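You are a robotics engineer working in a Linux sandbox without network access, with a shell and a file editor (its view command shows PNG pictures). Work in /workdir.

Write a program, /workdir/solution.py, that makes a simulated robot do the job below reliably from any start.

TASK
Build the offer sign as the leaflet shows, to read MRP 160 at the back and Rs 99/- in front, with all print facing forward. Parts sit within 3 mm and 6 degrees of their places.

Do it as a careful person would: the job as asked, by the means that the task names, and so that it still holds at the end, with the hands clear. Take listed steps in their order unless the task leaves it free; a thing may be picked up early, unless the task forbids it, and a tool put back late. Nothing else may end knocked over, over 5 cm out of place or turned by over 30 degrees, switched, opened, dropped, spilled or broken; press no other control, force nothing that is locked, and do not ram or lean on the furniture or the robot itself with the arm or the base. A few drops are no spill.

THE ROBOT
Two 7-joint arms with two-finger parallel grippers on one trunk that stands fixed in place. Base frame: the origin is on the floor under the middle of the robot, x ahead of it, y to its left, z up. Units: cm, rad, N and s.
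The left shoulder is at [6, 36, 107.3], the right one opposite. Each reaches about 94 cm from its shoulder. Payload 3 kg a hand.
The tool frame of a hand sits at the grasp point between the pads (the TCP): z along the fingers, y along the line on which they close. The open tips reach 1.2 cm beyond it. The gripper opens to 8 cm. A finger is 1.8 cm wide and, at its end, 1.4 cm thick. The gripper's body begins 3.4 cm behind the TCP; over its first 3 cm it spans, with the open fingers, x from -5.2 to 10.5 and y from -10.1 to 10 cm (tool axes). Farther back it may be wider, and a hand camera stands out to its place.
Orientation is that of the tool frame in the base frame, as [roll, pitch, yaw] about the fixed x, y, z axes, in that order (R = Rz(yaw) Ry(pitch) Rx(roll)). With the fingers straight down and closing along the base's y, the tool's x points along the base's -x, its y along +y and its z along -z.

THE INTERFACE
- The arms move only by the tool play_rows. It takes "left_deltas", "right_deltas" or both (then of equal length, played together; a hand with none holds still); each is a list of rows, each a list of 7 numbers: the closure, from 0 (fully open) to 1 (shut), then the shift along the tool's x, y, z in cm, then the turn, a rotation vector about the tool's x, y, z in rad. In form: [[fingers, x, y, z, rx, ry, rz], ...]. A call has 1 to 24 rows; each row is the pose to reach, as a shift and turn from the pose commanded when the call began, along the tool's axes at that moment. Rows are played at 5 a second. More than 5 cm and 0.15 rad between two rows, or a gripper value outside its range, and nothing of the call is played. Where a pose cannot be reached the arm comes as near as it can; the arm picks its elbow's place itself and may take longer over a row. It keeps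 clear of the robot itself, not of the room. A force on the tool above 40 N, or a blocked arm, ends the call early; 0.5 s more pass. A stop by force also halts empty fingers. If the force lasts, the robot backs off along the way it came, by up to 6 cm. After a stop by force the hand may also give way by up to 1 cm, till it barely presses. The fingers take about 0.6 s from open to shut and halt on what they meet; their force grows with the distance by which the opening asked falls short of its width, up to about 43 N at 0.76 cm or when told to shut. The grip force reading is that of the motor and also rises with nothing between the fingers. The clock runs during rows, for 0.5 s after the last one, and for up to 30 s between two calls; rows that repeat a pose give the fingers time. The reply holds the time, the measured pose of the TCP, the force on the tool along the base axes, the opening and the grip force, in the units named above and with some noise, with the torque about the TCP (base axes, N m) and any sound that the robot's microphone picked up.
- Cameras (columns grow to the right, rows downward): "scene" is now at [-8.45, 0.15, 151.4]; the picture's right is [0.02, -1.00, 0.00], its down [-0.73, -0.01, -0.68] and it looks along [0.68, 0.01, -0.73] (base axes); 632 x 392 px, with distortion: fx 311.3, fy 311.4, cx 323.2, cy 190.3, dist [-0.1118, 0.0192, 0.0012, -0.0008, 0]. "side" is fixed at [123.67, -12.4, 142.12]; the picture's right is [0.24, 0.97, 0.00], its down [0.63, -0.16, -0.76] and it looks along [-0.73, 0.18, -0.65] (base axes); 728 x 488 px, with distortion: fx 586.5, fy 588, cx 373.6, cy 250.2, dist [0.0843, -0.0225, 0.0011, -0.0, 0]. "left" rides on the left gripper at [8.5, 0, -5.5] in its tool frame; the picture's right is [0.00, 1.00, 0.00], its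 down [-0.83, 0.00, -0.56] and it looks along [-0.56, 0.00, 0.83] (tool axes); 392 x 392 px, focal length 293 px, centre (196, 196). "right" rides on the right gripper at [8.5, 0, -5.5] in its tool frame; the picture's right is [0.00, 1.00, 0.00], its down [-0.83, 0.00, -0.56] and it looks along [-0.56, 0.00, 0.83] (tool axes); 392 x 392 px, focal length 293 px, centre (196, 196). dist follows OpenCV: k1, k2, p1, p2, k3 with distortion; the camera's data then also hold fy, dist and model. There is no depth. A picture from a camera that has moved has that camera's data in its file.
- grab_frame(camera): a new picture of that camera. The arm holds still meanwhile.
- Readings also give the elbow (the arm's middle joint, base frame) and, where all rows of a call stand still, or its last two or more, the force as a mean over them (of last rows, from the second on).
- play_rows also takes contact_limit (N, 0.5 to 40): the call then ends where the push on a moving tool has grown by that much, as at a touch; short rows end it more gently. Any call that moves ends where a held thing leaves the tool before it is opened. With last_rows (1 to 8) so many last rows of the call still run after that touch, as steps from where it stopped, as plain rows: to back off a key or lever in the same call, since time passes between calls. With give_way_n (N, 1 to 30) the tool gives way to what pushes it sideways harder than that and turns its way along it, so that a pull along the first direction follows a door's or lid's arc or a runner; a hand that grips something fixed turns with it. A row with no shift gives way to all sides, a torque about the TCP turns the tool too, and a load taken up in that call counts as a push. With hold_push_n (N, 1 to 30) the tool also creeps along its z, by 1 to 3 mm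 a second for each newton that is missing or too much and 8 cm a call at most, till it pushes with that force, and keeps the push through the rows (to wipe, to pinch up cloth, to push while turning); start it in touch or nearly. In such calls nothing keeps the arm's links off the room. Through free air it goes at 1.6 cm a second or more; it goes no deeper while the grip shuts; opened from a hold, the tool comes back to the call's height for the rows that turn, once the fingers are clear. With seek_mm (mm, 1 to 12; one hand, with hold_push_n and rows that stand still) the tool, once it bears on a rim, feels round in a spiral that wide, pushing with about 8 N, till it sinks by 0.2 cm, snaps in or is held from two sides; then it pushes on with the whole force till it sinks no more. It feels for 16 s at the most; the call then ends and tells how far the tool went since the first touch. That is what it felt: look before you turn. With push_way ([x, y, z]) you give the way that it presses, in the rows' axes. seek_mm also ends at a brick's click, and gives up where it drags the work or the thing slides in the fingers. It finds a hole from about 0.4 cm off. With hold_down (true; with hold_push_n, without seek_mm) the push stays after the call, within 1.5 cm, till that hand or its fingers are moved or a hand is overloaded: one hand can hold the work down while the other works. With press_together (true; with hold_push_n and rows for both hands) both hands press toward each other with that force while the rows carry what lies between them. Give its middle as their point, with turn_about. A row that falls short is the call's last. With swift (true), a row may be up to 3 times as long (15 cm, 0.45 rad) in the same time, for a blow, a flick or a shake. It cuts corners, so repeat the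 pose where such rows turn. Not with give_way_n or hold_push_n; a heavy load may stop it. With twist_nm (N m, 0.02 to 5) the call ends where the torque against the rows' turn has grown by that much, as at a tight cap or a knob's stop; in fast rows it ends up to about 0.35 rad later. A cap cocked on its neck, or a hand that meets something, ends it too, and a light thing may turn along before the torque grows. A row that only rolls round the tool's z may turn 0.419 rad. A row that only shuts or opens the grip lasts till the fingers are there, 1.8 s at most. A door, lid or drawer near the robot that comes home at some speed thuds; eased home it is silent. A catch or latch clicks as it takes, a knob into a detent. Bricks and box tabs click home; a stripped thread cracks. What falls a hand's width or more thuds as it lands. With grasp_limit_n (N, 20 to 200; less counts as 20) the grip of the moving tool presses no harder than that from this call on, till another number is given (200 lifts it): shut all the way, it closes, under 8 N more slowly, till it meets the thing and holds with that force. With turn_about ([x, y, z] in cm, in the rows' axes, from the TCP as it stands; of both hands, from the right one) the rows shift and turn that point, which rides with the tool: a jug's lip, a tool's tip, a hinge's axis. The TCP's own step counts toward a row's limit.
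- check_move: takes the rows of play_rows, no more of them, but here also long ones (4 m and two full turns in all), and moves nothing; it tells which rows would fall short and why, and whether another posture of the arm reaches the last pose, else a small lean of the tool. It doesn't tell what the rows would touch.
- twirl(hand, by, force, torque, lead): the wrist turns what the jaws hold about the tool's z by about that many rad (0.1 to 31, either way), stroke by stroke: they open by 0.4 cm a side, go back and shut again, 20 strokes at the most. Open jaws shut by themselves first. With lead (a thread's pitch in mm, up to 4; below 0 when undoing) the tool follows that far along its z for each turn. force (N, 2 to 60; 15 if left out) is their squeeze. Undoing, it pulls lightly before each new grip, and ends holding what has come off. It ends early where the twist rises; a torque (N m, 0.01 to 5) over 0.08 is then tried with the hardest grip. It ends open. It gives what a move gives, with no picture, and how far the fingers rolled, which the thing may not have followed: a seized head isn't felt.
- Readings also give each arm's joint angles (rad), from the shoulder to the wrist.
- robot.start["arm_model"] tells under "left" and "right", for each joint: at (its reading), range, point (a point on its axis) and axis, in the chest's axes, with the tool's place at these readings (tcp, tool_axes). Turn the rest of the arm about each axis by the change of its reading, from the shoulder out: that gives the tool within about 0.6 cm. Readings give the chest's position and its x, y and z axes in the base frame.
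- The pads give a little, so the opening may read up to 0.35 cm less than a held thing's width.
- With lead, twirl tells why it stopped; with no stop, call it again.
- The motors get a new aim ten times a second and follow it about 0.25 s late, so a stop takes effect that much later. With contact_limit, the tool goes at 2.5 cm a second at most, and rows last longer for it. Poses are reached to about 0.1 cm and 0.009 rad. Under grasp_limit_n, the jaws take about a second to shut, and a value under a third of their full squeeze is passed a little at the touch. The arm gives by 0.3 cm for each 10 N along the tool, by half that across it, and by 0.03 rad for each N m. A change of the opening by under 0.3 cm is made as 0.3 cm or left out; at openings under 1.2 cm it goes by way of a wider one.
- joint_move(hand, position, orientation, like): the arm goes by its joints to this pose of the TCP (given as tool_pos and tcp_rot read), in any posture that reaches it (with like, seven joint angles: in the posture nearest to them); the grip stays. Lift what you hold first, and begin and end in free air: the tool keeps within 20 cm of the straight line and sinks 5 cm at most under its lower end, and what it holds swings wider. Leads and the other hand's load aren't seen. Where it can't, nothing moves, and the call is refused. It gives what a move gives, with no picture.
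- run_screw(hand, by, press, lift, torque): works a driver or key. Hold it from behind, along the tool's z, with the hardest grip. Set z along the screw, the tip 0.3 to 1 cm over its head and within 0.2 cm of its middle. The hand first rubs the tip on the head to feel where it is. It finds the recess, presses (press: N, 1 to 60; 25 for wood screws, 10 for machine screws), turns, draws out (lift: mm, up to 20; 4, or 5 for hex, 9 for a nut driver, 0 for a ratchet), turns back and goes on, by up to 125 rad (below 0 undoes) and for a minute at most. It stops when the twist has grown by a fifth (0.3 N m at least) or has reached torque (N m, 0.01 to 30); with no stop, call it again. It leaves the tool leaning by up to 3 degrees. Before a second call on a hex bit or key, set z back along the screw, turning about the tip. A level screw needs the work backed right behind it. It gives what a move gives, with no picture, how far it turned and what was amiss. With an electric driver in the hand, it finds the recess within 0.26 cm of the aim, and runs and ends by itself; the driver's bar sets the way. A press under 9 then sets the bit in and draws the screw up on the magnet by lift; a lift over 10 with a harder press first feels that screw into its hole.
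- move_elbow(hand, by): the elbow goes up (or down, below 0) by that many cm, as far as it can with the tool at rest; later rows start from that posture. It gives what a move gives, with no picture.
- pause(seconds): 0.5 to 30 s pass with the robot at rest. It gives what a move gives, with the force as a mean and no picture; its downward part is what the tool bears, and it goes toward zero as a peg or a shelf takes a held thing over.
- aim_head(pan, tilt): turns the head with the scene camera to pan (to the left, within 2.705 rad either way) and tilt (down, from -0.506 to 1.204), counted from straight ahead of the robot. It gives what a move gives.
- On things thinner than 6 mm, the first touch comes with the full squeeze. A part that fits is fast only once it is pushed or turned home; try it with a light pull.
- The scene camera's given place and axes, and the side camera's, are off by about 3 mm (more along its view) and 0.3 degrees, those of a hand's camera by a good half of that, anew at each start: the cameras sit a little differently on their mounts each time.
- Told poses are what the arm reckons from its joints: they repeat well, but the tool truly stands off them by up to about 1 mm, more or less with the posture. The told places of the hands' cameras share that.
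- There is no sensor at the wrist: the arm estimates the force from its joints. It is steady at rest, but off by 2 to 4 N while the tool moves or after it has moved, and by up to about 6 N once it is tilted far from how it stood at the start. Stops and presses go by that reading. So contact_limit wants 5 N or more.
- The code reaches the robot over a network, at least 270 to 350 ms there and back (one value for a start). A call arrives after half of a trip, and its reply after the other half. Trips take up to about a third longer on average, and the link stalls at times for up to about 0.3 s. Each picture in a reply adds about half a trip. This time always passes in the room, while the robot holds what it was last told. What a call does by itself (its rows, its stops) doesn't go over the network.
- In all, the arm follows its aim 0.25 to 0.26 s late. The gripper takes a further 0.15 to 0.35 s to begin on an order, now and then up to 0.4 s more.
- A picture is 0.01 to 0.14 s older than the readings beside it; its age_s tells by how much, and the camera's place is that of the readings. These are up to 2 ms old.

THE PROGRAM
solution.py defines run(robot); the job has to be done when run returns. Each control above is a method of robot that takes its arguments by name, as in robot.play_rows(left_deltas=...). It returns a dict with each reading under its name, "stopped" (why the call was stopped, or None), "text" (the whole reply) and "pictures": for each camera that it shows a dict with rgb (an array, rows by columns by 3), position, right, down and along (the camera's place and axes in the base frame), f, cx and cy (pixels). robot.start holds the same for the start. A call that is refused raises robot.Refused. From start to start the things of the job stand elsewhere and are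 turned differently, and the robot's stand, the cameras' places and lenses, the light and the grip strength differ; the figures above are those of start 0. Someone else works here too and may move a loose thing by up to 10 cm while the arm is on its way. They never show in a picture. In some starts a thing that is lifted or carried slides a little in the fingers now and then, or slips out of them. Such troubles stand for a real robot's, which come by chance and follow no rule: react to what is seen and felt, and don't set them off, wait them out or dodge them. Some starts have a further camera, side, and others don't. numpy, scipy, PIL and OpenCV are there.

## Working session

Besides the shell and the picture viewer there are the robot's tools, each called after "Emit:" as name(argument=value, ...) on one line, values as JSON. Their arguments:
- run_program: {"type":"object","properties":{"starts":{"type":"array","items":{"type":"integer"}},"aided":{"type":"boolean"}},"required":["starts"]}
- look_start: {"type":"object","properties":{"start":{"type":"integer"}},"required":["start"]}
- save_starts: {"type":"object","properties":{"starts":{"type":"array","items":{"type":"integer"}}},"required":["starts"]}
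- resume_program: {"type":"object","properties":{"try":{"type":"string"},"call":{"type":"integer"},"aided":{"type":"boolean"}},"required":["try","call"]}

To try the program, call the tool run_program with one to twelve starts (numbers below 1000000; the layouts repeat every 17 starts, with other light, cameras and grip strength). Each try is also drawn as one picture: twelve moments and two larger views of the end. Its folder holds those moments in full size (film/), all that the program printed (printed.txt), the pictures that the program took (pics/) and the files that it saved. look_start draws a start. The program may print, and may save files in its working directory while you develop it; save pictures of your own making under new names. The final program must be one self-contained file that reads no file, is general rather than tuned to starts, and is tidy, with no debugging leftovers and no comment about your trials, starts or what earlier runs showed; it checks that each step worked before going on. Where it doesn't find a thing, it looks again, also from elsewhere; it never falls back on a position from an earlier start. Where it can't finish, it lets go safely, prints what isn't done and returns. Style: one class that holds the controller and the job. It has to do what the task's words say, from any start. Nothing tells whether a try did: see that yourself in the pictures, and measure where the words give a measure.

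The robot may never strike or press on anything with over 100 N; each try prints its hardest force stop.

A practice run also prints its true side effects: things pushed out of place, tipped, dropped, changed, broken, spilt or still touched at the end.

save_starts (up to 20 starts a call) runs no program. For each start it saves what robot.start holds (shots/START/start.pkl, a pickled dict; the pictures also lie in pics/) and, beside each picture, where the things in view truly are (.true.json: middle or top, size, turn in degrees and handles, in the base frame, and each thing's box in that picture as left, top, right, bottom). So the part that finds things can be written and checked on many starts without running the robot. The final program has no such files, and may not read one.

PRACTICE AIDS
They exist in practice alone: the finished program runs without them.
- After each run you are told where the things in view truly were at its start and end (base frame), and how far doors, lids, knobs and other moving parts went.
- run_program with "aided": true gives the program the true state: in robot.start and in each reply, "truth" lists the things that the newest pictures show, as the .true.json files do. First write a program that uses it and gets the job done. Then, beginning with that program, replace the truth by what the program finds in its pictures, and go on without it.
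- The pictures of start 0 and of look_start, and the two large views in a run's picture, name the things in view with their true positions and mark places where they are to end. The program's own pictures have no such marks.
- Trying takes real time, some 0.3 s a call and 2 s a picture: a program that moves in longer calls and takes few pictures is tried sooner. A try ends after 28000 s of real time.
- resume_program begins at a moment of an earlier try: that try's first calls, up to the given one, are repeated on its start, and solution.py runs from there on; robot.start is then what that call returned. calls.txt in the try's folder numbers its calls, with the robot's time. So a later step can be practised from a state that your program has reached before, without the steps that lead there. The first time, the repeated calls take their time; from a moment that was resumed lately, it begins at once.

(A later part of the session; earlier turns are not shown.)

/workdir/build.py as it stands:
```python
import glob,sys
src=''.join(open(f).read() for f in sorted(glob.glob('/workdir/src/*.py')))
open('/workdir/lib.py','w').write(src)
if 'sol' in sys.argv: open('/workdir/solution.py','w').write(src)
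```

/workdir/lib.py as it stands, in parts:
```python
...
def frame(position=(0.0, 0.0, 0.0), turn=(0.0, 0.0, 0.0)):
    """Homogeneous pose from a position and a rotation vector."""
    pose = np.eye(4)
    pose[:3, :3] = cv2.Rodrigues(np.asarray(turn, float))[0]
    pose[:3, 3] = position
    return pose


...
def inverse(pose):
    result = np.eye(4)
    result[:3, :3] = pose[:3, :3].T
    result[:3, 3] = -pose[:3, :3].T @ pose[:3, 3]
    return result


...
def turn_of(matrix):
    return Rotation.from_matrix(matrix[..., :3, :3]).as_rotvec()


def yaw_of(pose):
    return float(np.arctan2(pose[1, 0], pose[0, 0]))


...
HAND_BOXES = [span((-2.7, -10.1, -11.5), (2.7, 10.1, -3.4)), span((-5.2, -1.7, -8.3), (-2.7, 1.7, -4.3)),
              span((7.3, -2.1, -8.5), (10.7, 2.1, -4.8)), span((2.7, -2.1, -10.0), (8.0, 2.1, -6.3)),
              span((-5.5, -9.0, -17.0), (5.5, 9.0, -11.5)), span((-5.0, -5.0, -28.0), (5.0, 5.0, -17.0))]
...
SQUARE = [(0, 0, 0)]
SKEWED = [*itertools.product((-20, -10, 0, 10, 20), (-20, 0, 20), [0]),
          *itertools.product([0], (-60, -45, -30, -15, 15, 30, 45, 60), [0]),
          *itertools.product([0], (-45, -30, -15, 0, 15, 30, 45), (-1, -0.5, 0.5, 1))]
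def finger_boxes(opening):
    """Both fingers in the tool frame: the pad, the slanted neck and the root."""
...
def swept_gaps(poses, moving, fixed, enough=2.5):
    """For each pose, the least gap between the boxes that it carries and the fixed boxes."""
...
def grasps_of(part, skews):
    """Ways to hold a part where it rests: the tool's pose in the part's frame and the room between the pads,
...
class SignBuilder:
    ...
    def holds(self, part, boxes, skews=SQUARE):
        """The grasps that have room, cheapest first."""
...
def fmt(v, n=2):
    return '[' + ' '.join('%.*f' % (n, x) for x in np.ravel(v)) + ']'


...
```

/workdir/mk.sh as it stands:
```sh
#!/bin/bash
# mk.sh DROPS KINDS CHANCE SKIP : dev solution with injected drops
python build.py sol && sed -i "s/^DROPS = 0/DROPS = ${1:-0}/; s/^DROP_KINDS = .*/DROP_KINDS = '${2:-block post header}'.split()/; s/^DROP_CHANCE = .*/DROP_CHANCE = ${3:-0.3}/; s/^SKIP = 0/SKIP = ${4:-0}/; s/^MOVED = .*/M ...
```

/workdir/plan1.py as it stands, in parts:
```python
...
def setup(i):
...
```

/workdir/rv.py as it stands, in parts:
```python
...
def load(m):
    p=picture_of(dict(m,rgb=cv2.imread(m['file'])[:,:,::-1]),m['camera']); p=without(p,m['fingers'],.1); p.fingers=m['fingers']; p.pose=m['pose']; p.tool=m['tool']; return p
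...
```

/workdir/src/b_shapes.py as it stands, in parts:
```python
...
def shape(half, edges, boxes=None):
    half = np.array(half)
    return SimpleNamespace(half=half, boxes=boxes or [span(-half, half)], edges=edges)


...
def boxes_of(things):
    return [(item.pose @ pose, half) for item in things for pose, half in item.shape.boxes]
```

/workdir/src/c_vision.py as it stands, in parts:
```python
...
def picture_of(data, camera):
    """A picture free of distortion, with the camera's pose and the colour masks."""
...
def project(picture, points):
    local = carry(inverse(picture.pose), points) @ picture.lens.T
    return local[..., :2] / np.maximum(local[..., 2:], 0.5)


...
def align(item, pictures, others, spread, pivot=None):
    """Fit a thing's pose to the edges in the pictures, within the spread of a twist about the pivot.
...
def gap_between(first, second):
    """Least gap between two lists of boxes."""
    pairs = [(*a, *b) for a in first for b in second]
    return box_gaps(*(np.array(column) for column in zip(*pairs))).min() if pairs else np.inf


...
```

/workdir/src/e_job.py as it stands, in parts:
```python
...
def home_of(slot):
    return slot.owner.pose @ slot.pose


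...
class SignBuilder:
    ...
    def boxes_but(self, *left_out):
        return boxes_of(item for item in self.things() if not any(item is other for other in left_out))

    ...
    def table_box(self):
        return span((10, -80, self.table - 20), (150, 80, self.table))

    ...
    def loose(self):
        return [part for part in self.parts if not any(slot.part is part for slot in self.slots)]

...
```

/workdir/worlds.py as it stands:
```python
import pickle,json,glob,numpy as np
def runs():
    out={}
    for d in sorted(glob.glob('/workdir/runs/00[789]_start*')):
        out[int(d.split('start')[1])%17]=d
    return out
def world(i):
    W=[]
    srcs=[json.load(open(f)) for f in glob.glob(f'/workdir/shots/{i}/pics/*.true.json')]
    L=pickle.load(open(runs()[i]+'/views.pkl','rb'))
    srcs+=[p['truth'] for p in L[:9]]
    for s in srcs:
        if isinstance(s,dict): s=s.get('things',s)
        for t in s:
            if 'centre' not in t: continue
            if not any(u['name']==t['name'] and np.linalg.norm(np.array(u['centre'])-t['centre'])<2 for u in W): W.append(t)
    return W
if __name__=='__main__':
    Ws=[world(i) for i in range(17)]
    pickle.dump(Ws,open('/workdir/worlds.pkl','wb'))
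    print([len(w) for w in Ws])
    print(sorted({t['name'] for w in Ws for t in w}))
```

Emit:
run_program(starts=[70,71,72,73,74,75,76,77,78,79,80,81])

```text
start 70: the program ran to its end; ended at 773 s after 444 calls; force stops 0; side effects: none; picture: runs/033_start70/film.png
truly, at the start (base frame, cm): sign base middle [63.6, 7.9, 76.9], turned 1.0 degrees; red word block middle [84.2, 9.5, 76.3], turned 166.0 degrees; white one block middle [62.5, -0.8, 76.3], turned 178.0 degrees; white six block middle [73.4, -4.8, 76.3], turned 122.0 degrees; white zero block middle [48.6, 8.2, 76.3], turned -89.0 degrees; green word block middle [44.6, 16.7, 76.3], turned -177.0 degrees; yellow nine block middle [65.3, -9.1, 76.3], turned 151.0 degrees; yellow nine block middle [48.1, -2.7, 76.3], turned 144.0 degrees; yellow stroke block middle [87.1, 20.6, 76.3], turned 56.0 degrees; sign post middle [76.8, 18.0, 79.3], turned -89.0 degrees; sign post middle [81.6, 18.1, 79.3], turned -89.0 degrees; sign header middle [60.3, 18.2, 77.1], turned -2.0 degrees; sign leaflet middle [66.1, 35.6, 87.3], turned 5.0 degrees; white eight block middle [48.2, 1.5, 76.3], turned -4.0 degrees; yellow five block middle [77.5, 8.5, 76.3], turned -2.0 degrees
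truly, at the end (base frame, cm): sign base middle [63.6, 7.9, 76.9], turned 1.0 degrees; red word block middle [56.9, 8.2, 80.9], turned 2.0 degrees; white one block middle [61.4, 8.3, 80.9], turned 2.0 degrees; white six block middle [65.7, 8.4, 80.9], turned 1.0 degrees; white zero block middle [70.2, 8.5, 80.9], turned 2.0 degrees; green word block middle [57.1, 3.6, 77.1], turned 2.0 degrees; yellow nine block middle [61.5, 3.7, 77.1], turned 1.0 degrees; yellow nine block middle [65.9, 3.8, 77.1], turned 1.0 degrees; yellow stroke block middle [70.3, 3.9, 77.1], turned 2.0 degrees; sign post middle [56.4, 12.0, 81.5], turned -163.0 degrees; sign post middle [70.4, 12.3, 81.5], turned -108.0 degrees; sign header middle [63.4, 12.2, 87.6], turned 2.0 degrees; sign leaflet middle [66.1, 35.6, 87.3], turned 5.0 degrees
The sign is built.

start 71: the program ran to its end; ended at 1014 s after 565 calls; force stops 0; side effects: none; picture: runs/033_start71/film.png
truly, at the start (base frame, cm): sign base middle [61.4, 10.6, 76.9], turned -2.0 degrees; red word block middle [62.9, -7.6, 76.3], turned -163.0 degrees; white one block middle [54.9, -3.5, 76.3], turned -71.0 degrees; white six block middle [62.8, 20.6, 76.3], turned 127.0 degrees; white zero block middle [83.1, -10.1, 76.3], turned 151.0 degrees; green word block middle [42.0, -2.7, 76.3], turned 80.0 degrees; yellow nine block middle [73.0, -10.3, 76.3], turned -95.0 degrees; yellow nine block middle [59.8, -1.9, 76.3], turned -155.0 degrees; yellow stroke block middle [68.3, -4.3, 76.3], turned -150.0 degrees; sign post middle [75.4, 16.9, 79.3], turned -103.0 degrees; sign post middle [80.1, 15.8, 79.3], turned -103.0 degrees; sign header middle [43.0, 13.4, 77.1], turned -55.0 degrees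; sign leaflet middle [66.0, 38.0, 87.3], turned -2.0 degrees; post holder middle [77.8, 16.4, 75.5], turned 77.0 degrees; white eight block middle [48.2, 1.5, 76.3], turned -4.0 degrees; yellow five block middle [77.5, 8.5, 76.3], turned -2.0 degrees
truly, at the end (base frame, cm): sign base middle [61.4, 10.6, 76.9], turned -2.0 degrees; red word block middle [54.8, 11.4, 80.9], turned -2.0 degrees; white one block middle [59.2, 11.2, 80.9], turned -2.0 degrees; white six block middle [63.5, 11.0, 80.9], turned -2.0 degrees; white zero block middle [68.0, 10.9, 80.9], turned -3.0 degrees; green word block middle [54.6, 6.8, 77.1], turned -2.0 degrees; yellow nine block middle [63.4, 6.5, 77.1], turned -2.0 degrees; yellow nine block middle [59.1, 6.6, 77.1], turned -2.0 degrees; yellow stroke block middle [67.8, 6.4, 77.1], turned -2.0 degrees; sign post middle [54.5, 15.2, 81.5], turned 14.0 degrees; sign post middle [68.5, 14.7, 81.5], turned 56.0 degrees; sign header middle [61.6, 14.9, 87.6], turned -2.0 degrees; sign leaflet middle [66.0, 38.0, 87.3], turned -2.0 degrees
Setback: the part slipped out of the fingers.
Setback: the part slipped out of the fingers.
The sign is built.

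start 72: the program ran to its end; ended at 715 s after 402 calls; force stops 0; side effects: none; picture: runs/033_start72/film.png
truly, at the start (base frame, cm): sign base middle [63.6, 2.4, 76.9], turned -2.0 degrees; red word block middle [48.0, 1.3, 76.3], turned 107.0 degrees; white one block middle [41.4, -3.0, 76.3], turned 143.0 degrees; white six block middle [83.6, -4.0, 76.3], turned 47.0 degrees; white zero block middle [61.3, -11.1, 76.3], turned 101.0 degrees; green word block middle [55.4, -13.3, 76.3], turned 145.0 degrees; yellow nine block middle [67.8, -11.3, 76.3], turned 42.0 degrees; yellow nine block middle [44.1, 19.0, 76.3], turned 162.0 degrees; yellow stroke block middle [87.6, 16.9, 76.3], turned -129.0 degrees; sign post middle [69.6, 18.1, 79.3], turned -95.0 degrees; sign post middle [74.4, 17.7, 79.3], turned -95.0 degrees; sign header middle [52.0, 13.3, 77.1], turned 6.0 degrees; white eight block middle [48.2, -3.5, 76.3], turned -4.0 degrees; sign leaflet middle [68.8, 32.7, 87.3], turned -3.0 degrees; post holder middle [72.0, 17.9, 75.5], turned 85.0 degrees; yellow five block middle [77.5, 3.5, 76.3], turned -2.0 degrees
truly, at the end (base frame, cm): sign base middle [63.6, 2.4, 76.9], turned -2.0 degrees; red word block middle [57.0, 3.0, 80.9], turned -2.0 degrees; white one block middle [61.4, 2.9, 80.9], turned -2.0 degrees; white six block middle [65.8, 2.7, 80.9], turned -2.0 degrees; white zero block middle [70.2, 2.6, 80.9], turned -2.0 degrees; green word block middle [56.9, -1.5, 77.1], turned -2.0 degrees; yellow nine block middle [61.2, -1.7, 77.1], turned -2.0 degrees; yellow nine block middle [65.6, -1.8, 77.1], turned -2.0 degrees; yellow stroke block middle [70.1, -2.0, 77.1], turned -2.0 degrees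; sign post middle [56.7, 6.9, 81.5], turned -153.0 degrees; sign post middle [70.8, 6.4, 81.5], turned 31.0 degrees; sign header middle [63.8, 6.6, 87.6], turned -2.0 degrees; sign leaflet middle [68.8, 32.7, 87.3], turned -3.0 degrees
The sign is built.

start 73: the program ran to its end; ended at 804 s after 456 calls; force stops 0; side effects: none; picture: runs/033_start73/film.png
truly, at the start (base frame, cm): sign base middle [62.5, 5.9, 76.9], turned -5.0 degrees; red word block middle [50.3, -6.6, 76.3], turned -102.0 degrees; white one block middle [43.8, 9.8, 76.3], turned 11.0 degrees; white six block middle [72.2, -9.9, 76.3], turned -59.0 degrees; white zero block middle [41.1, -6.5, 76.3], turned 75.0 degrees; green word block middle [72.7, -4.0, 76.3], turned 1.0 degrees; yellow nine block middle [75.9, 3.4, 76.3], turned -73.0 degrees; yellow nine block middle [60.2, -8.2, 76.3], turned 102.0 degrees; yellow stroke block middle [82.8, 4.5, 76.3], turned -92.0 degrees; sign post middle [74.0, 16.9, 79.3], turned -93.0 degrees; sign post middle [78.8, 16.6, 79.3], turned -93.0 degrees; sign header middle [52.7, 17.4, 77.1], turned -5.0 degrees; sign leaflet middle [67.2, 31.6, 87.3], turned 0.0 degrees; post holder middle [76.4, 16.8, 75.5], turned 87.0 degrees; white eight block middle [48.2, 1.5, 76.3], turned -4.0 degrees; yellow five block middle [77.5, 8.5, 76.3], turned -2.0 degrees
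truly, at the end (base frame, cm): sign base middle [62.5, 5.9, 76.9], turned -5.0 degrees; red word block middle [56.0, 7.0, 80.9], turned -5.0 degrees; white one block middle [60.4, 6.6, 80.9], turned -5.0 degrees; white six block middle [64.8, 6.2, 80.9], turned -6.0 degrees; white zero block middle [69.1, 5.8, 80.9], turned -5.0 degrees; green word block middle [55.6, 2.4, 77.1], turned -5.0 degrees; yellow nine block middle [64.3, 1.6, 77.1], turned -5.0 degrees; yellow nine block middle [59.9, 2.0, 77.1], turned -5.0 degrees; yellow stroke block middle [68.7, 1.2, 77.1], turned -5.0 degrees; sign post middle [56.0, 10.8, 81.5], turned 10.0 degrees; sign post middle [69.9, 9.5, 81.5], turned 53.0 degrees; sign header middle [62.9, 10.2, 87.6], turned -5.0 degrees; sign leaflet middle [67.2, 31.6, 87.3], turned 0.0 degrees
Setback: the part slipped out of the fingers.
The sign is built.

start 74: the program ran to its end; ended at 678 s after 384 calls; force stops 0; side effects: none; picture: runs/033_start74/film.png
truly, at the start (base frame, cm): sign base middle [57.8, 7.1, 76.9], turned 0.0 degrees; red word block middle [77.3, -8.4, 76.3], turned -159.0 degrees; white one block middle [49.5, -7.0, 76.3], turned -53.0 degrees; white six block middle [63.0, -6.8, 76.3], turned 2.0 degrees; white zero block middle [44.3, 17.3, 76.3], turned 112.0 degrees; green word block middle [71.6, -6.3, 76.3], turned -127.0 degrees; yellow nine block middle [71.6, 2.0, 76.3], turned 131.0 degrees; yellow nine block middle [54.9, 17.3, 76.3], turned 1.0 degrees; yellow stroke block middle [78.8, -3.5, 76.3], turned -151.0 degrees; sign post middle [67.3, 19.6, 79.3], turned -66.0 degrees; sign post middle [71.7, 21.5, 79.3], turned -66.0 degrees; sign header middle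 [47.8, 23.7, 77.1], turned -8.0 degrees; sign leaflet middle [58.0, 40.4, 87.3], turned 5.0 degrees; white eight block middle [43.2, 1.5, 76.3], turned -4.0 degrees; post holder middle [69.5, 20.6, 75.5], turned 114.0 degrees; yellow five block middle [72.5, 8.5, 76.3], turned -2.0 degrees
truly, at the end (base frame, cm): sign base middle [57.8, 7.1, 76.9], turned 0.0 degrees; red word block middle [51.2, 7.6, 80.9], turned 0.0 degrees; white one block middle [55.6, 7.5, 80.9], turned 0.0 degrees; white six block middle [60.0, 7.6, 80.9], turned 0.0 degrees; white zero block middle [64.4, 7.6, 80.9], turned 0.0 degrees; green word block middle [51.2, 3.0, 77.1], turned 0.0 degrees; yellow nine block middle [55.6, 3.0, 77.1], turned 0.0 degrees; yellow nine block middle [60.0, 3.0, 77.1], turned 0.0 degrees; yellow stroke block middle [64.4, 3.0, 77.1], turned 1.0 degrees; sign post middle [64.8, 11.4, 81.5], turned -101.0 degrees; sign post middle [50.8, 11.4, 81.5], turned -162.0 degrees; sign header middle [57.8, 11.4, 87.6], turned 0.0 degrees; sign leaflet middle [58.0, 40.4, 87.3], turned 5.0 degrees
The sign is built.

start 75: the program ran to its end; ended at 905 s after 509 calls; force stops 0; side effects: none; picture: runs/033_start75/film.png
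truly, at the start (base frame, cm): sign base middle [62.2, 2.6, 76.9], turned -1.0 degrees; red word block middle [46.8, -9.1, 76.3], turned 45.0 degrees; white one block middle [45.9, 1.9, 76.3], turned -57.0 degrees; white six block middle [82.6, 3.2, 76.3], turned 95.0 degrees; white zero block middle [42.5, 7.7, 76.3], turned 17.0 degrees; green word block middle [56.6, -16.0, 76.3], turned 128.0 degrees; yellow nine block middle [68.4, -6.9, 76.3], turned 164.0 degrees; yellow nine block middle [66.8, -15.6, 76.3], turned -77.0 degrees; yellow stroke block middle [58.0, -10.2, 76.3], turned 5.0 degrees; sign post middle [76.1, 11.4, 79.3], turned -101.0 degrees; sign post middle [80.9, 10.4, 79.3], turned -101.0 degrees; sign header middle [48.7, 15.4, 77.1], turned 8.0 degrees; sign leaflet middle [67.3, 30.6, 87.3], turned 0.0 degrees; post holder middle [78.5, 10.9, 75.5], turned 79.0 degrees; white eight block middle [48.2, -3.5, 76.3], turned -4.0 degrees; yellow five block middle [77.5, 3.5, 76.3], turned -2.0 degrees
truly, at the end (base frame, cm): sign base middle [65.2, 2.1, 76.9], turned -2.0 degrees; red word block middle [58.6, 2.7, 80.9], turned -2.0 degrees; white one block middle [63.0, 2.6, 80.9], turned -2.0 degrees; white six block middle [67.4, 2.5, 80.9], turned -2.0 degrees; white zero block middle [71.8, 2.4, 80.9], turned -1.0 degrees; green word block middle [58.5, -1.8, 77.1], turned -2.0 degrees; yellow nine block middle [67.3, -2.1, 77.1], turned -2.0 degrees; yellow nine block middle [62.9, -1.9, 77.1], turned -2.0 degrees; yellow stroke block middle [71.7, -2.2, 77.1], turned -2.0 degrees; sign post middle [58.3, 6.6, 81.5], turned -164.0 degrees; sign post middle [72.3, 6.2, 81.5], turned 179.0 degrees; sign header middle [65.2,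 6.4, 87.6], turned -2.0 degrees; sign leaflet middle [67.3, 30.6, 87.3], turned 0.0 degrees
Setback: the part slipped out of the fingers.
Setback: the part slipped out of the fingers.
The sign is built.

start 76: the program ran to its end; ended at 1042 s after 549 calls; force stops 0; side effects: none; picture: runs/033_start76/film.png
truly, at the start (base frame, cm): sign base middle [57.6, 2.8, 76.9], turned 0.0 degrees; red word block middle [57.5, -7.4, 76.3], turned -152.0 degrees; white one block middle [39.0, -9.7, 76.3], turned 141.0 degrees; white six block middle [82.4, 7.5, 76.3], turned -119.0 degrees; white zero block middle [41.6, 9.8, 76.3], turned -30.0 degrees; green word block middle [67.3, -14.6, 76.3], turned -125.0 degrees; yellow nine block middle [71.4, -7.9, 76.3], turned 75.0 degrees; yellow nine block middle [49.8, -13.6, 76.3], turned -27.0 degrees; yellow stroke block middle [60.1, -12.3, 76.3], turned 34.0 degrees; sign post middle [71.6, 9.0, 79.3], turned -72.0 degrees; sign post middle [76.2, 10.5, 79.3], turned -72.0 degrees; sign header middle [57.6, 13.5, 77.1], turned 172.0 degrees; sign leaflet middle [56.0, 34.4, 87.3], turned 2.0 degrees; white eight block middle [43.2, -3.5, 76.3], turned -4.0 degrees; yellow five block middle [72.5, 3.5, 76.3], turned -2.0 degrees; post holder middle [73.9, 9.7, 75.5], turned 108.0 degrees
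truly, at the end (base frame, cm): sign base middle [57.6, 2.8, 76.9], turned 0.0 degrees; red word block middle [51.0, 3.3, 80.9], turned 0.0 degrees; white one block middle [55.4, 3.2, 80.9], turned 0.0 degrees; white six block middle [59.8, 3.3, 80.9], turned 0.0 degrees; white zero block middle [64.2, 3.3, 80.9], turned 0.0 degrees; green word block middle [51.1, -1.3, 77.1], turned 0.0 degrees; yellow nine block middle [59.8, -1.3, 77.1], turned 1.0 degrees; yellow nine block middle [55.4, -1.3, 77.1], turned 0.0 degrees; yellow stroke block middle [64.2, -1.3, 77.1], turned 0.0 degrees; sign post middle [64.6, 7.0, 81.5], turned -106.0 degrees; sign post middle [50.6, 7.1, 81.5], turned -160.0 degrees; sign header middle [57.6, 7.1, 87.6], turned 0.0 degrees; sign leaflet middle [56.0, 34.4, 87.3], turned 2.0 degrees
Setback: the part slipped out of the fingers.
The sign is built.

start 77: the program ran to its end; ended at 694 s after 385 calls; force stops 0; side effects: none; picture: runs/033_start77/film.png
truly, at the start (base frame, cm): sign base middle [52.8, 2.1, 76.9], turned 0.0 degrees; red word block middle [71.4, -2.1, 76.3], turned 44.0 degrees; white one block middle [31.7, -7.3, 76.3], turned -179.0 degrees; white six block middle [74.4, 26.0, 76.3], turned 6.0 degrees; white zero block middle [37.8, -13.8, 76.3], turned -148.0 degrees; green word block middle [58.2, -7.4, 76.3], turned -165.0 degrees; yellow nine block middle [66.5, -1.3, 76.3], turned 50.0 degrees; yellow nine block middle [29.2, -15.4, 76.3], turned -86.0 degrees; yellow stroke block middle [38.1, -9.2, 76.3], turned 22.0 degrees; sign post middle [60.4, 13.1, 79.3], turned -95.0 degrees; sign post middle [65.2, 12.6, 79.3], turned -95.0 degrees; sign header middle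 [41.3, 12.0, 77.1], turned 6.0 degrees; sign leaflet middle [49.2, 32.8, 87.3], turned 2.0 degrees; post holder middle [62.8, 12.8, 75.5], turned 85.0 degrees; white eight block middle [38.2, -3.5, 76.3], turned -4.0 degrees; yellow five block middle [67.5, 3.5, 76.3], turned -2.0 degrees
truly, at the end (base frame, cm): sign base middle [52.8, 2.3, 76.9], turned -1.0 degrees; red word block middle [46.2, 3.0, 80.9], turned -1.0 degrees; white one block middle [50.6, 2.8, 80.9], turned -1.0 degrees; white six block middle [54.9, 2.7, 80.9], turned -1.0 degrees; white zero block middle [59.3, 2.7, 80.9], turned -1.0 degrees; green word block middle [46.0, -1.6, 77.1], turned -1.0 degrees; yellow nine block middle [54.9, -1.8, 77.1], turned -1.0 degrees; yellow nine block middle [50.5, -1.7, 77.1], turned -2.0 degrees; yellow stroke block middle [59.3, -1.9, 77.1], turned -1.0 degrees; sign post middle [45.8, 6.7, 81.5], turned -89.0 degrees; sign post middle [59.8, 6.4, 81.5], turned -122.0 degrees; sign header middle [52.8, 6.6, 87.6], turned -1.0 degrees; sign leaflet middle [49.2, 32.8, 87.3], turned 2.0 degrees
The sign is built.

start 78: the program ran to its end; ended at 644 s after 365 calls; force stops 0; side effects: none; picture: runs/033_start78/film.png
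truly, at the start (base frame, cm): sign base middle [62.8, 2.1, 76.9], turned 0.0 degrees; red word block middle [87.6, 11.8, 76.3], turned -20.0 degrees; white one block middle [38.6, -11.6, 76.3], turned 124.0 degrees; white six block middle [75.3, -8.4, 76.3], turned 59.0 degrees; white zero block middle [55.9, -11.0, 76.3], turned 167.0 degrees; green word block middle [61.6, -7.2, 76.3], turned -139.0 degrees; yellow nine block middle [68.2, -7.3, 76.3], turned 119.0 degrees; yellow nine block middle [80.1, -10.8, 76.3], turned 149.0 degrees; yellow stroke block middle [77.2, -16.1, 76.3], turned 172.0 degrees; sign post middle [72.1, 18.1, 79.3], turned -114.0 degrees; sign post middle [76.5, 16.1, 79.3], turned -114.0 degrees; sign header middle [53.7, 16.0, 77.1], turned -15.0 degrees; sign leaflet middle [68.3, 32.5, 87.3], turned -2.0 degrees; white eight block middle [48.2, -3.5, 76.3], turned -4.0 degrees; yellow five block middle [77.5, 3.5, 76.3], turned -2.0 degrees; post holder middle [74.3, 17.1, 75.5], turned 66.0 degrees
truly, at the end (base frame, cm): sign base middle [62.8, 2.1, 76.9], turned 0.0 degrees; red word block middle [56.2, 2.6, 80.9], turned 0.0 degrees; white one block middle [60.6, 2.6, 80.9], turned -1.0 degrees; white six block middle [65.0, 2.6, 80.9], turned 0.0 degrees; white zero block middle [69.4, 2.6, 80.9], turned 0.0 degrees; green word block middle [56.2, -2.0, 77.1], turned 0.0 degrees; yellow nine block middle [65.0, -2.0, 77.1], turned 0.0 degrees; yellow nine block middle [60.6, -2.0, 77.1], turned 0.0 degrees; yellow stroke block middle [69.4, -2.0, 77.1], turned 0.0 degrees; sign post middle [55.8, 6.4, 81.5], turned 0.0 degrees; sign post middle [69.8, 6.4, 81.5], turned 30.0 degrees; sign header middle [62.7, 6.4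, 87.6], turned 0.0 degrees; sign leaflet middle [68.3, 32.5, 87.3], turned -2.0 degrees
The sign is built.

start 79: the program ran to its end; ended at 760 s after 402 calls; force stops 0; side effects: none; picture: runs/033_start79/film.png
truly, at the start (base frame, cm): sign base middle [57.8, 2.1, 76.9], turned 0.0 degrees; red word block middle [61.3, 18.4, 76.3], turned -82.0 degrees; white one block middle [42.5, 4.6, 76.3], turned 165.0 degrees; white six block middle [44.3, 0.1, 76.3], turned -172.0 degrees; white zero block middle [61.0, -8.7, 76.3], turned 75.0 degrees; green word block middle [56.6, 11.3, 76.3], turned 88.0 degrees; yellow nine block middle [47.6, 13.0, 76.3], turned -4.0 degrees; yellow nine block middle [45.5, -11.4, 76.3], turned -41.0 degrees; yellow stroke block middle [56.4, -7.7, 76.3], turned 175.0 degrees; sign post middle [77.1, 10.2, 79.3], turned -102.0 degrees; sign post middle [81.7, 9.2, 79.3], turned -102.0 degrees; sign header middle [36.6, 3.3, 77.1], turned -82.0 degrees; sign leaflet middle [54.2, 32.1, 87.3], turned 3.0 degrees; white eight block middle [43.2, -3.5, 76.3], turned -4.0 degrees; yellow five block middle [72.5, 3.5, 76.3], turned -2.0 degrees; post holder middle [79.4, 9.7, 75.5], turned 78.0 degrees
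truly, at the end (base frame, cm): sign base middle [57.5, 1.7, 76.9], turned 1.0 degrees; red word block middle [50.9, 2.0, 80.9], turned 1.0 degrees; white one block middle [55.3, 2.1, 80.9], turned 1.0 degrees; white six block middle [59.8, 2.2, 80.9], turned 1.0 degrees; white zero block middle [64.1, 2.3, 80.9], turned 1.0 degrees; green word block middle [51.0, -2.6, 77.1], turned 1.0 degrees; yellow nine block middle [59.8, -2.4, 77.1], turned 1.0 degrees; yellow nine block middle [55.4, -2.4, 77.1], turned 1.0 degrees; yellow stroke block middle [64.2, -2.3, 77.1], turned 1.0 degrees; sign post middle [50.4, 5.8, 81.5], turned -167.0 degrees; sign post middle [64.5, 6.1, 81.5], turned -107.0 degrees; sign header middle [57.5, 6.1, 87.6], turned 1.0 degrees; sign leaflet middle [54.2, 32.1, 87.3], turned 3.0 degrees
The sign is built.

start 80: the program ran to its end; ended at 855 s after 466 calls; force stops 2, the hardest at 42 N; side effects: none; picture: runs/033_start80/film.png
truly, at the start (base frame, cm): sign base middle [53.7, -7.5, 76.9], turned 103.0 degrees; red word block middle [65.1, -2.2, 76.3], turned 137.0 degrees; white one block middle [53.3, 7.0, 76.3], turned 75.0 degrees; white six block middle [69.4, -10.6, 76.3], turned 163.0 degrees; white zero block middle [31.5, -17.0, 76.3], turned 91.0 degrees; green word block middle [42.8, -0.2, 76.3], turned -78.0 degrees; yellow nine block middle [76.4, -4.7, 76.3], turned -50.0 degrees; yellow nine block middle [32.2, -12.6, 76.3], turned 154.0 degrees; yellow stroke block middle [74.6, -13.8, 76.3], turned 136.0 degrees; sign post middle [66.7, 13.3, 79.3], turned -88.0 degrees; sign post middle [71.5, 13.5, 79.3], turned -88.0 degrees; sign header middle [35.7, 10.0, 77.1],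 turned -109.0 degrees; sign leaflet middle [50.0, 33.4, 87.3], turned -4.0 degrees; post holder middle [69.1, 13.4, 75.5], turned 92.0 degrees; yellow five block middle [67.5, 3.5, 76.3], turned -2.0 degrees; soap middle [87.0, -11.0, 75.3], turned 3.0 degrees
truly, at the end (base frame, cm): sign base middle [53.4, -7.4, 76.9], turned 104.0 degrees; red word block middle [54.5, -13.9, 80.9], turned 104.0 degrees; white one block middle [53.5, -9.7, 80.9], turned 104.0 degrees; white six block middle [52.3, -5.4, 80.9], turned 104.0 degrees; white zero block middle [51.3, -1.1, 80.9], turned 104.0 degrees; green word block middle [59.0, -12.7, 77.1], turned 104.0 degrees; yellow nine block middle [56.8, -4.2, 77.1], turned 104.0 degrees; yellow nine block middle [57.9, -8.6, 77.1], turned 105.0 degrees; yellow stroke block middle [55.7, 0.0, 77.1], turned 104.0 degrees; sign post middle [50.9, -15.2, 81.5], turned -76.0 degrees; sign post middle [47.5, -1.7, 81.5], turned 162.0 degrees; sign header middle [49.3, -8.4, 87.6], turned 104.0 degrees; sign leaflet middle [50.0, 33.4, 87.3], turned -4.0 degrees
Setback: the part slipped out of the fingers.
Setback: the left arm was stopped: stopped in row 8 (left hand): the force on the tool passed its limit at 42 N (the readings are from after the stop); the commanded pose is now the measured one.
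Setback: the left arm was stopped: stopped in row 1 (left hand): the force on the tool passed its limit at 42 N (the readings are from after the stop); the commanded pose is now the measured one.
The sign is built.

start 81: the program ran to its end; ended at 879 s after 486 calls; force stops 0; side effects: none; picture: runs/033_start81/film.png
truly, at the start (base frame, cm): sign base middle [51.5, 0.5, 76.9], turned -1.0 degrees; red word block middle [77.1, 9.4, 76.3], turned -91.0 degrees; white one block middle [73.1, 4.6, 76.3], turned 173.0 degrees; white six block middle [49.8, 9.9, 76.3], turned 178.0 degrees; white zero block middle [32.4, -5.0, 76.3], turned 34.0 degrees; green word block middle [49.8, -11.8, 76.3], turned 21.0 degrees; yellow nine block middle [76.7, 0.1, 76.3], turned -89.0 degrees; yellow nine block middle [44.0, -18.2, 76.3], turned -162.0 degrees; yellow stroke block middle [71.3, -1.0, 76.3], turned -42.0 degrees; sign post middle [65.7, 11.7, 79.3], turned -98.0 degrees; sign post middle [70.4, 11.0, 79.3], turned -98.0 degrees; sign header middle [41.8, 15.3, 77.1], turned -1.0 degrees; sign leaflet middle [51.6, 32.2, 87.3], turned -12.0 degrees; yellow five block middle [67.5, 3.5, 76.3], turned -2.0 degrees; white eight block middle [38.2, -3.5, 76.3], turned -4.0 degrees; soap middle [87.0, -11.0, 75.3], turned 3.0 degrees
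truly, at the end (base frame, cm): sign base middle [51.5, 0.5, 76.9], turned -1.0 degrees; red word block middle [44.9, 1.1, 80.9], turned -1.0 degrees; white one block middle [49.3, 1.0, 80.9], turned -1.0 degrees; white six block middle [53.7, 0.9, 80.9], turned -1.0 degrees; white zero block middle [58.1, 0.8, 80.9], turned -1.0 degrees; green word block middle [44.9, -3.5, 77.1], turned -1.0 degrees; yellow nine block middle [53.6, -3.6, 77.1], turned -1.0 degrees; yellow nine block middle [49.2, -3.6, 77.1], turned -1.0 degrees; yellow stroke block middle [58.6, -3.7, 77.1], turned -1.0 degrees; sign post middle [65.7, 11.7, 79.3], turned -98.0 degrees; sign post middle [70.4, 11.0, 79.3], turned -98.0 degrees; sign header middle [41.8, 15.3, 77.1], turned -1.0 degrees; sign leaflet middle [51.6, 32.2, 87.3], turned -12.0 degrees
Setback: the part slipped out of the fingers.
Setback: no way to take hold of the yellow block /-.
Setback: no way to take hold of the yellow block /-.
Setback: no way to take hold of the yellow block /-.
Setback: no way to take hold of the yellow block /-.
Setback: no way to take hold of the yellow block /-.
Setback: no way to take hold of the yellow block /-.
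Not in place: yellow block /-, post, post, header.
```

```bash
cd /workdir && ls runs/033_start81 runs/033_start81/film | head -30; grep -n -iE 'left the tool|limit' runs/033_start8[01]/calls.txt | cut -c1-260 | grep -v 'contact_limit' | head; head -c 600 runs/033_start81/calls.txt; ls runs/033_start81/pics | grep png | tail -100 | tr '\n' ' ' | cut -c1-1500
```

```text
runs/033_start81:
calls.txt
film
film.png
pics
printed.txt
solution.py

runs/033_start81/film:
00_0s.png
01_33s.png
02_55s.png
03_115s.png
04_165s.png
05_211s.png
06_295s.png
07_364s.png
08_507s.png
09_699s.png
10_779s.png
11_879s.png
1 1.1 s play_rows
2 4.5 s play_rows
3 6.0 s play_rows
4 8.5 s play_rows
5 9.9 s aim_head
6 10.2 s grab_frame
7 12.9 s play_rows
8 13.2 s grab_frame
9 15.7 s play_rows
10 16.0 s grab_frame
11 18.4 s play_rows
12 20.8 s play_rows
13 21.1 s grab_frame
14 22.4 s move_elbow
15 24.7 s play_rows
16 26.1 s move_elbow
17 28.3 s play_rows
18 28.7 s grab_frame
19 30.3 s move_elbow
20 32.5 s play_rows
21 32.9 s grab_frame
22 35.4 s play_rows
23 37.6 s play_rows
24 37.9 s grab_frame
25 39.5 s move_elbow
26 41.7 s play_rows
27 44.0 s play_rows
28 46.6 s play_rows
29 47.0 s grab_frame
30 49.5 s play_rows
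31 175_left.png 181_left.png 183_left.png 185_left.png 188_left.png 192_left.png 194_left.png 199_left.png 203_left.png 205_left.png 207_left.png 210_left.png 213_left.png 215_left.png 221_left.png 225_left.png 227_left.png 230_left.png 233_left.png 237_left.png 239_left.png 245_left.png 249_left.png 251_left.png 253_left.png 256_left.png 261_left.png 263_left.png 268_left.png 271_left.png 274_left.png 276_left.png 279_left.png 286_left.png 290_left.png 293_left.png 297_left.png 302_left.png 307_right.png 310_right.png 313_right.png 316_right.png 320_right.png 323_right.png 326_right.png 332_right.png 334_right.png 337_right.png 341_right.png 343_right.png 347_right.png 352_left.png 355_left.png 357_left.png 360_left.png 365_left.png 369_left.png 372_left.png 374_left.png 380_left.png 385_left.png 389_right.png 392_right.png 395_right.png 399_right.png 403_right.png 407_right.png 412_right.png 414_right.png 418_right.png 423_right.png 426_right.png 429_right.png 433_left.png 436_left.png 439_left.png 443_left.png 448_left.png 452_left.png 456_left.png 458_left.png 463_left.png 468_left.png 472_right.png 475_right.png 479_right.png 485_right.png 488_right.png 491_right.png 497_right.png 499_right.png 502_right.png 508_right.png 511_right.png 515_right.png 520_left.png 523_left.png 525_left.png 529_left.png 535_left.png 
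```

```bash
cd /workdir && python - <<'EOF'
import cv2,numpy as np
d='runs/033_start81/pics/'
ims=[]
for n in '279_left 286_left 290_left 293_left 307_right 316_right'.split():
    ims.append(cv2.imread(d+n+'.png'))
cv2.imwrite('v/a.png',np.vstack([np.hstack(ims[:3]),np.hstack(ims[3:])]))
EOF
sed -n 225,262p runs/033_start81/calls.txt | tr '\n' ';'
```

```text
225 390.3 s grab_frame;226 392.0 s play_rows;227 392.3 s grab_frame;228 393.5 s play_rows;229 395.2 s play_rows;230 397.0 s play_rows;231 399.0 s play_rows;232 399.3 s grab_frame;233 402.1 s play_rows;234 403.8 s play_rows;235 404.1 s grab_frame;236 406.7 s play_rows;237 407.1 s grab_frame;238 409.0 s play_rows;239 409.3 s grab_frame;240 411.4 s play_rows;241 412.7 s play_rows;242 413.0 s grab_frame;243 416.3 s play_rows;244 419.0 s play_rows;245 420.7 s play_rows;246 422.7 s play_rows;247 425.0 s play_rows;248 427.3 s play_rows;249 427.6 s grab_frame;250 430.1 s play_rows;251 432.4 s play_rows;252 432.7 s grab_frame;253 434.5 s move_elbow;254 436.7 s play_rows;255 437.1 s grab_frame;256 439.5 s play_rows;257 440.9 s move_elbow;258 443.2 s play_rows;259 443.5 s grab_frame;260 444.8 s move_elbow;261 447.1 s play_rows;262 448.6 s move_elbow;
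```

View /workdir/v/a.png

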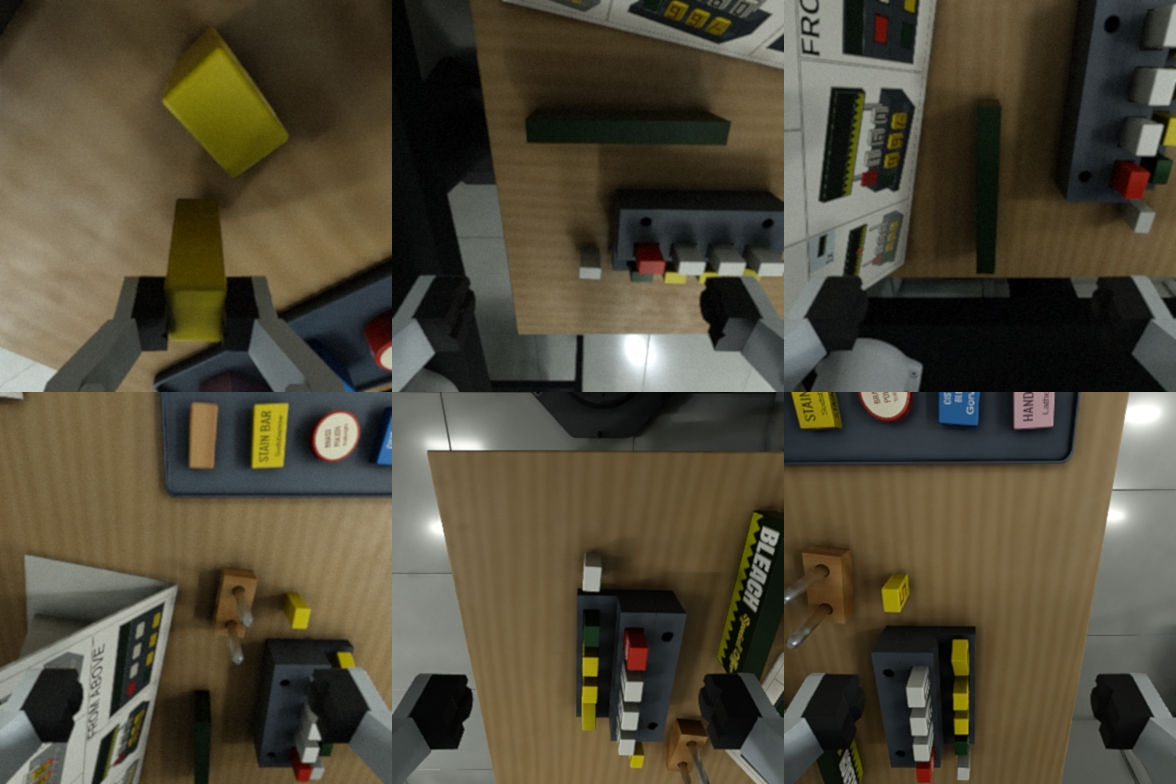

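```bash
cd /workdir && python - <<'EOF'
import cv2,numpy as np,json,glob
from data import *
d='runs/033_start81/pics/'
ims=[]
for n in '297_left 302_left 313_right 316_right 320_right 323_right 326_right 310_right'.split():
    im=cv2.imread(d+n+'.png'); j=json.load(open(d+n+'.json'))
    p=picture_of(dict(j,rgb=im[:,:,::-1]),n.split('_')[1]); u,v=project(p,np.array([58.6,-3.7,77.1])).round().astype(int)
    im=cv2.copyMakeBorder(im,300,300,300,300,0)
    c=im[v+300-40:v+300+40,u+300-40:u+300+40]
    if c.shape[:2]==(80,80): ims.append(cv2.resize(cv2.convertScaleAbs(c,alpha=1.5),(300,300),interpolation=cv2.INTER_CUBIC))
while len(ims)<8: ims.append(ims[0]*0)
cv2.imwrite('v/a.png',np.vstack([np.hstack(ims[:4]),np.hstack(ims[4:])]))
EOF
```

```text
(no output)
```

View /workdir/v/a.png

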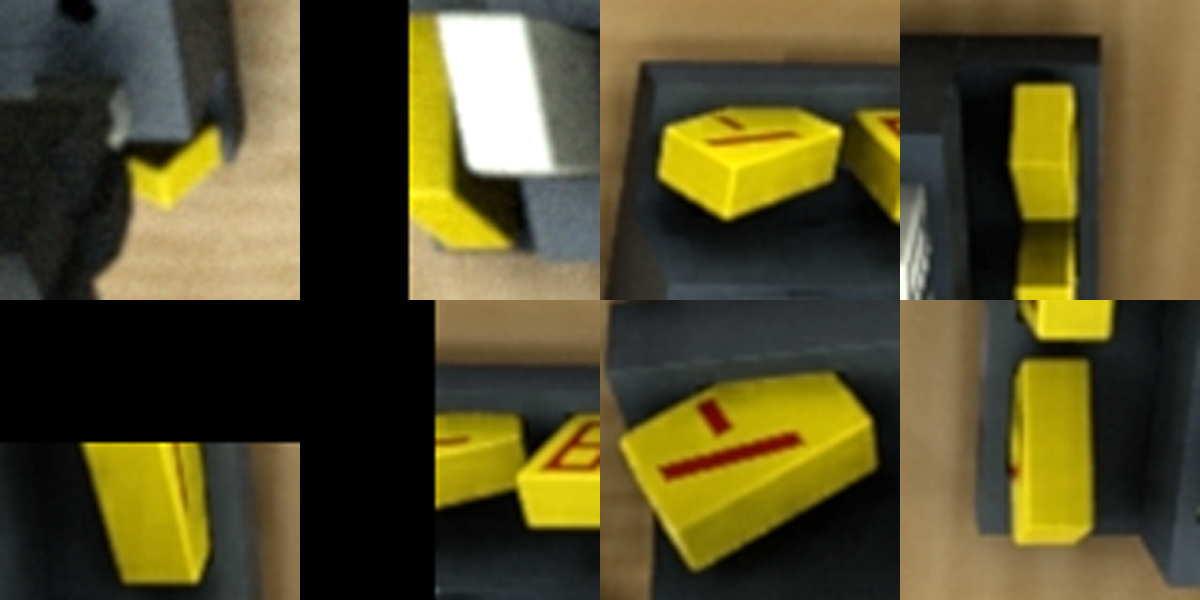

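```bash
cd /workdir && cat > dbg5.py <<'EOF'
from plan1 import *
import json,glob
B=setup(81%17)
for s in B.slots[:7]:
    p=[p for p in B.loose() if p.label==s.label][0]; p.pose=home_of(s); s.part=p
p=[p for p in B.loose() if p.label=='/-'][0]
d='runs/033_start81/pics/'; P=[]
for n in '297_left 302_left 313_right 316_right 320_right 323_right 326_right 310_right'.split():
    im=cv2.imread(d+n+'.png'); j=json.load(open(d+n+'.json')); P.append(picture_of(dict(j,rgb=im[:,:,::-1]),n.split('_')[1]))
p.pose=frame((58.6,-3.7,77.1),(0,0,yaw_of(B.base.pose)))@frame(turn=(0,1.05,0))
print(align(p,P,B.boxes_but(p),(.2,.2,.2,.1,.1,.1)),fmt(p.pose[:3,3]),fmt(np.degrees(turn_of(inverse(B.base.pose)@p.pose))), gap_between(boxes_of([p]),B.boxes_but(p)))
pickle.dump(p.pose,open('p81.pkl','wb'))
boxes=B.boxes_but(p); own=boxes_of([p])
for skews in (SQUARE,SKEWED):
    G=grasps_of(p,skews); print(len(G),len(B.holds(p,boxes,skews)))
    if skews is SQUARE:
      for room in sorted({g.room for g in G}):
        some=[g for g in G if g.room==room]; poses=p.pose@np.array([g.approach for g in some])
        f=swept_gaps(poses,finger_boxes(room+.5),boxes+[B.table_box()]); h=swept_gaps(poses,HAND_BOXES,boxes+[B.table_box()])-.1
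        o=np.minimum(swept_gaps(poses,HAND_BOXES,own)-.3,swept_gaps(poses,finger_boxes(room+1),own)-.1)
        for k in np.argsort(-np.minimum(np.minimum(f,h),o))[:8]: print(room,fmt(poses[k,:3,3]),fmt(poses[k,:3,2]),'f%.2f h%.2f o%.2f'%(f[k],h[k],o[k]))
EOF
python dbg5.py
```

```text
0.7654075546719682 [58.67 -3.61 77.18] [-1.98 61.90 -0.06] -1.1633608349146445
264 0
1.8 [59.16 -3.56 79.03] [-0.53 -0.02 -0.85] f-0.48 h-0.56 o0.40
1.8 [59.37 -3.57 78.63] [-0.53 -0.02 -0.85] f-0.72 h-0.74 o0.40
1.8 [59.16 -3.56 79.03] [-0.37 -0.03 -0.93] f-0.34 h-0.84 o0.40
1.8 [59.58 -3.58 78.23] [-0.53 -0.02 -0.85] f-0.89 h-0.53 o0.40
1.8 [59.16 -3.56 79.03] [-0.21 -0.03 -0.98] f-0.33 h-1.00 o0.40
1.8 [59.16 -3.56 79.03] [-0.21 -0.03 -0.98] f-0.33 h-1.00 o0.40
1.8 [59.16 -3.56 79.03] [-0.03 -0.03 -1.00] f-0.33 h-1.03 o0.40
1.8 [59.16 -3.56 79.03] [-0.03 -0.03 -1.00] f-0.33 h-1.03 o0.40
4.6 [58.01 -3.57 78.41] [0.24 0.85 -0.47] f-1.22 h-0.88 o0.40
4.6 [58.22 -3.59 78.02] [0.24 0.85 -0.47] f-1.21 h-1.27 o0.40
4.6 [58.22 -3.59 78.02] [0.30 0.75 -0.59] f-1.39 h-0.61 o0.40
4.6 [58.01 -3.57 78.41] [0.30 0.75 -0.59] f-1.40 h-0.23 o0.40
4.6 [58.44 -3.60 77.62] [0.30 0.75 -0.59] f-1.54 h-1.00 o0.40
4.6 [58.22 -3.59 78.02] [0.36 0.62 -0.69] f-1.55 h-0.97 o0.40
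4.6 [58.22 -3.59 78.02] [0.36 0.62 -0.69] f-1.55 h-0.97 o0.40
4.6 [58.01 -3.57 78.41] [0.36 0.62 -0.69] f-1.56 h-0.98 o0.40
10296 0
```

```bash
cd /workdir && grep -n -v -E ' (play_rows|grab_frame|move_elbow)$' runs/033_start80/calls.txt | head; ls runs/033_start80/pics | grep png | sed 's/.png//; s/_left/l/; s/_right/r/' | tr '\n' ' ' | cut -c1-900; echo; cat runs/033_start80/printed.txt | cut -c1-100; cat runs/033_start80/pics/*_left.json | tail -c 400
```

```text
5:5 9.4 s aim_head
000l 000r 000_scene 000_side 007_scene 009r 012r 016r 021r 024r 029r 036l 039l 042l 046l 052l 055l 068l 077l 081l 084l 088l 090l 092l 096l 099l 101l 107l 111l 113l 115l 118l 121l 123l 128l 132l 134l 136l 139l 143l 145l 152l 155l 158l 160l 163l 166l 168l 174l 178l 181l 183l 186l 192l 194l 200l 205l 207l 209l 212l 217l 219l 224l 231r 233r 235r 238r 245r 247r 253r 257r 260r 262r 265r 269r 271r 276r 281r 283r 285r 288r 293r 295r 300r 306l 308l 310l 313l 316l 318l 324l 332r 334r 336r 339r 348r 350r 353r 358r 360r 363r 369l 372l 374l 378l 382l 388l 390l 392l 395l 407l 410l 412l 417l 421l 427r 430r 433r 438r 441r 444r 448r 451r 453r 455r 458r 461r 463r 468r 474r 476r 480r 485r 488r 491r 496l 500l 502l 506l 511l 

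Setback: the part slipped out of the fingers.
Setback: the left arm was stopped: stopped in row 8 (left hand): the force on the tool passed its li
Setback: the left arm was stopped: stopped in row 1 (left hand): the force on the tool passed its li
The sign is built.
": 0.036}{"position": [78.03, 25.94, 107.02], "right": [1.0, -0.0023, 0.0008], "down": [-0.0024, -0.9056, 0.4241], "along": [-0.0003, -0.4241, -0.9056], "f": 292.7, "cx": 196.0, "cy": 196.0, "age_s": 0.037}{"position": [64.02, 13.92, 107.03], "right": [-0.0013, 1.0, -0.0003], "down": [0.9064, 0.0013, 0.4225], "along": [0.4225, 0.0002, -0.9064], "f": 292.7, "cx": 196.0, "cy": 196.0, "age_s": 0.031}
```

View /workdir/runs/033_start80/film.png

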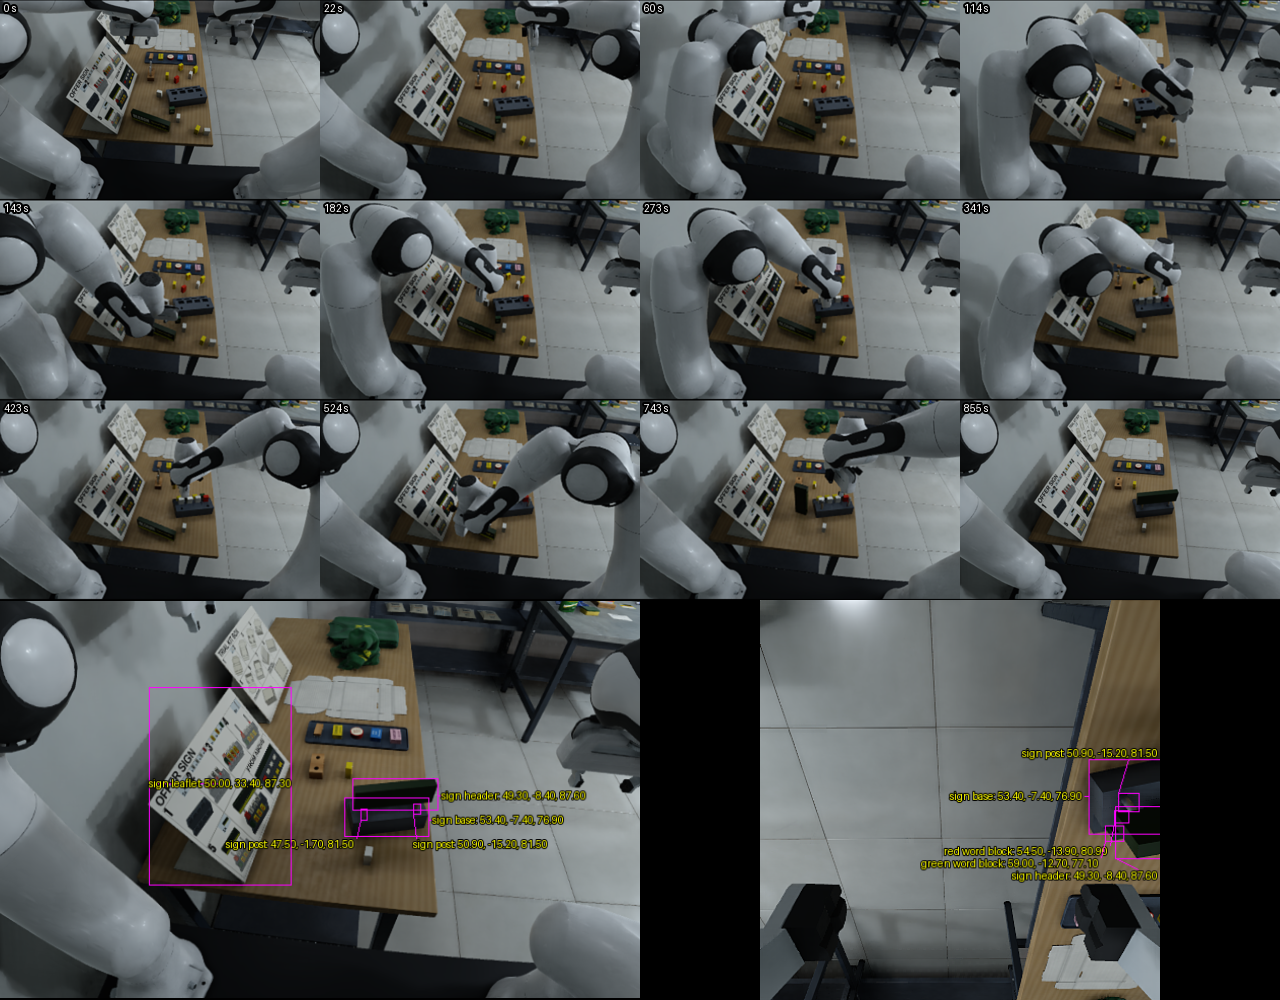

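```bash
cd /workdir && ./mk.sh 0
```

```text
(no output)
```

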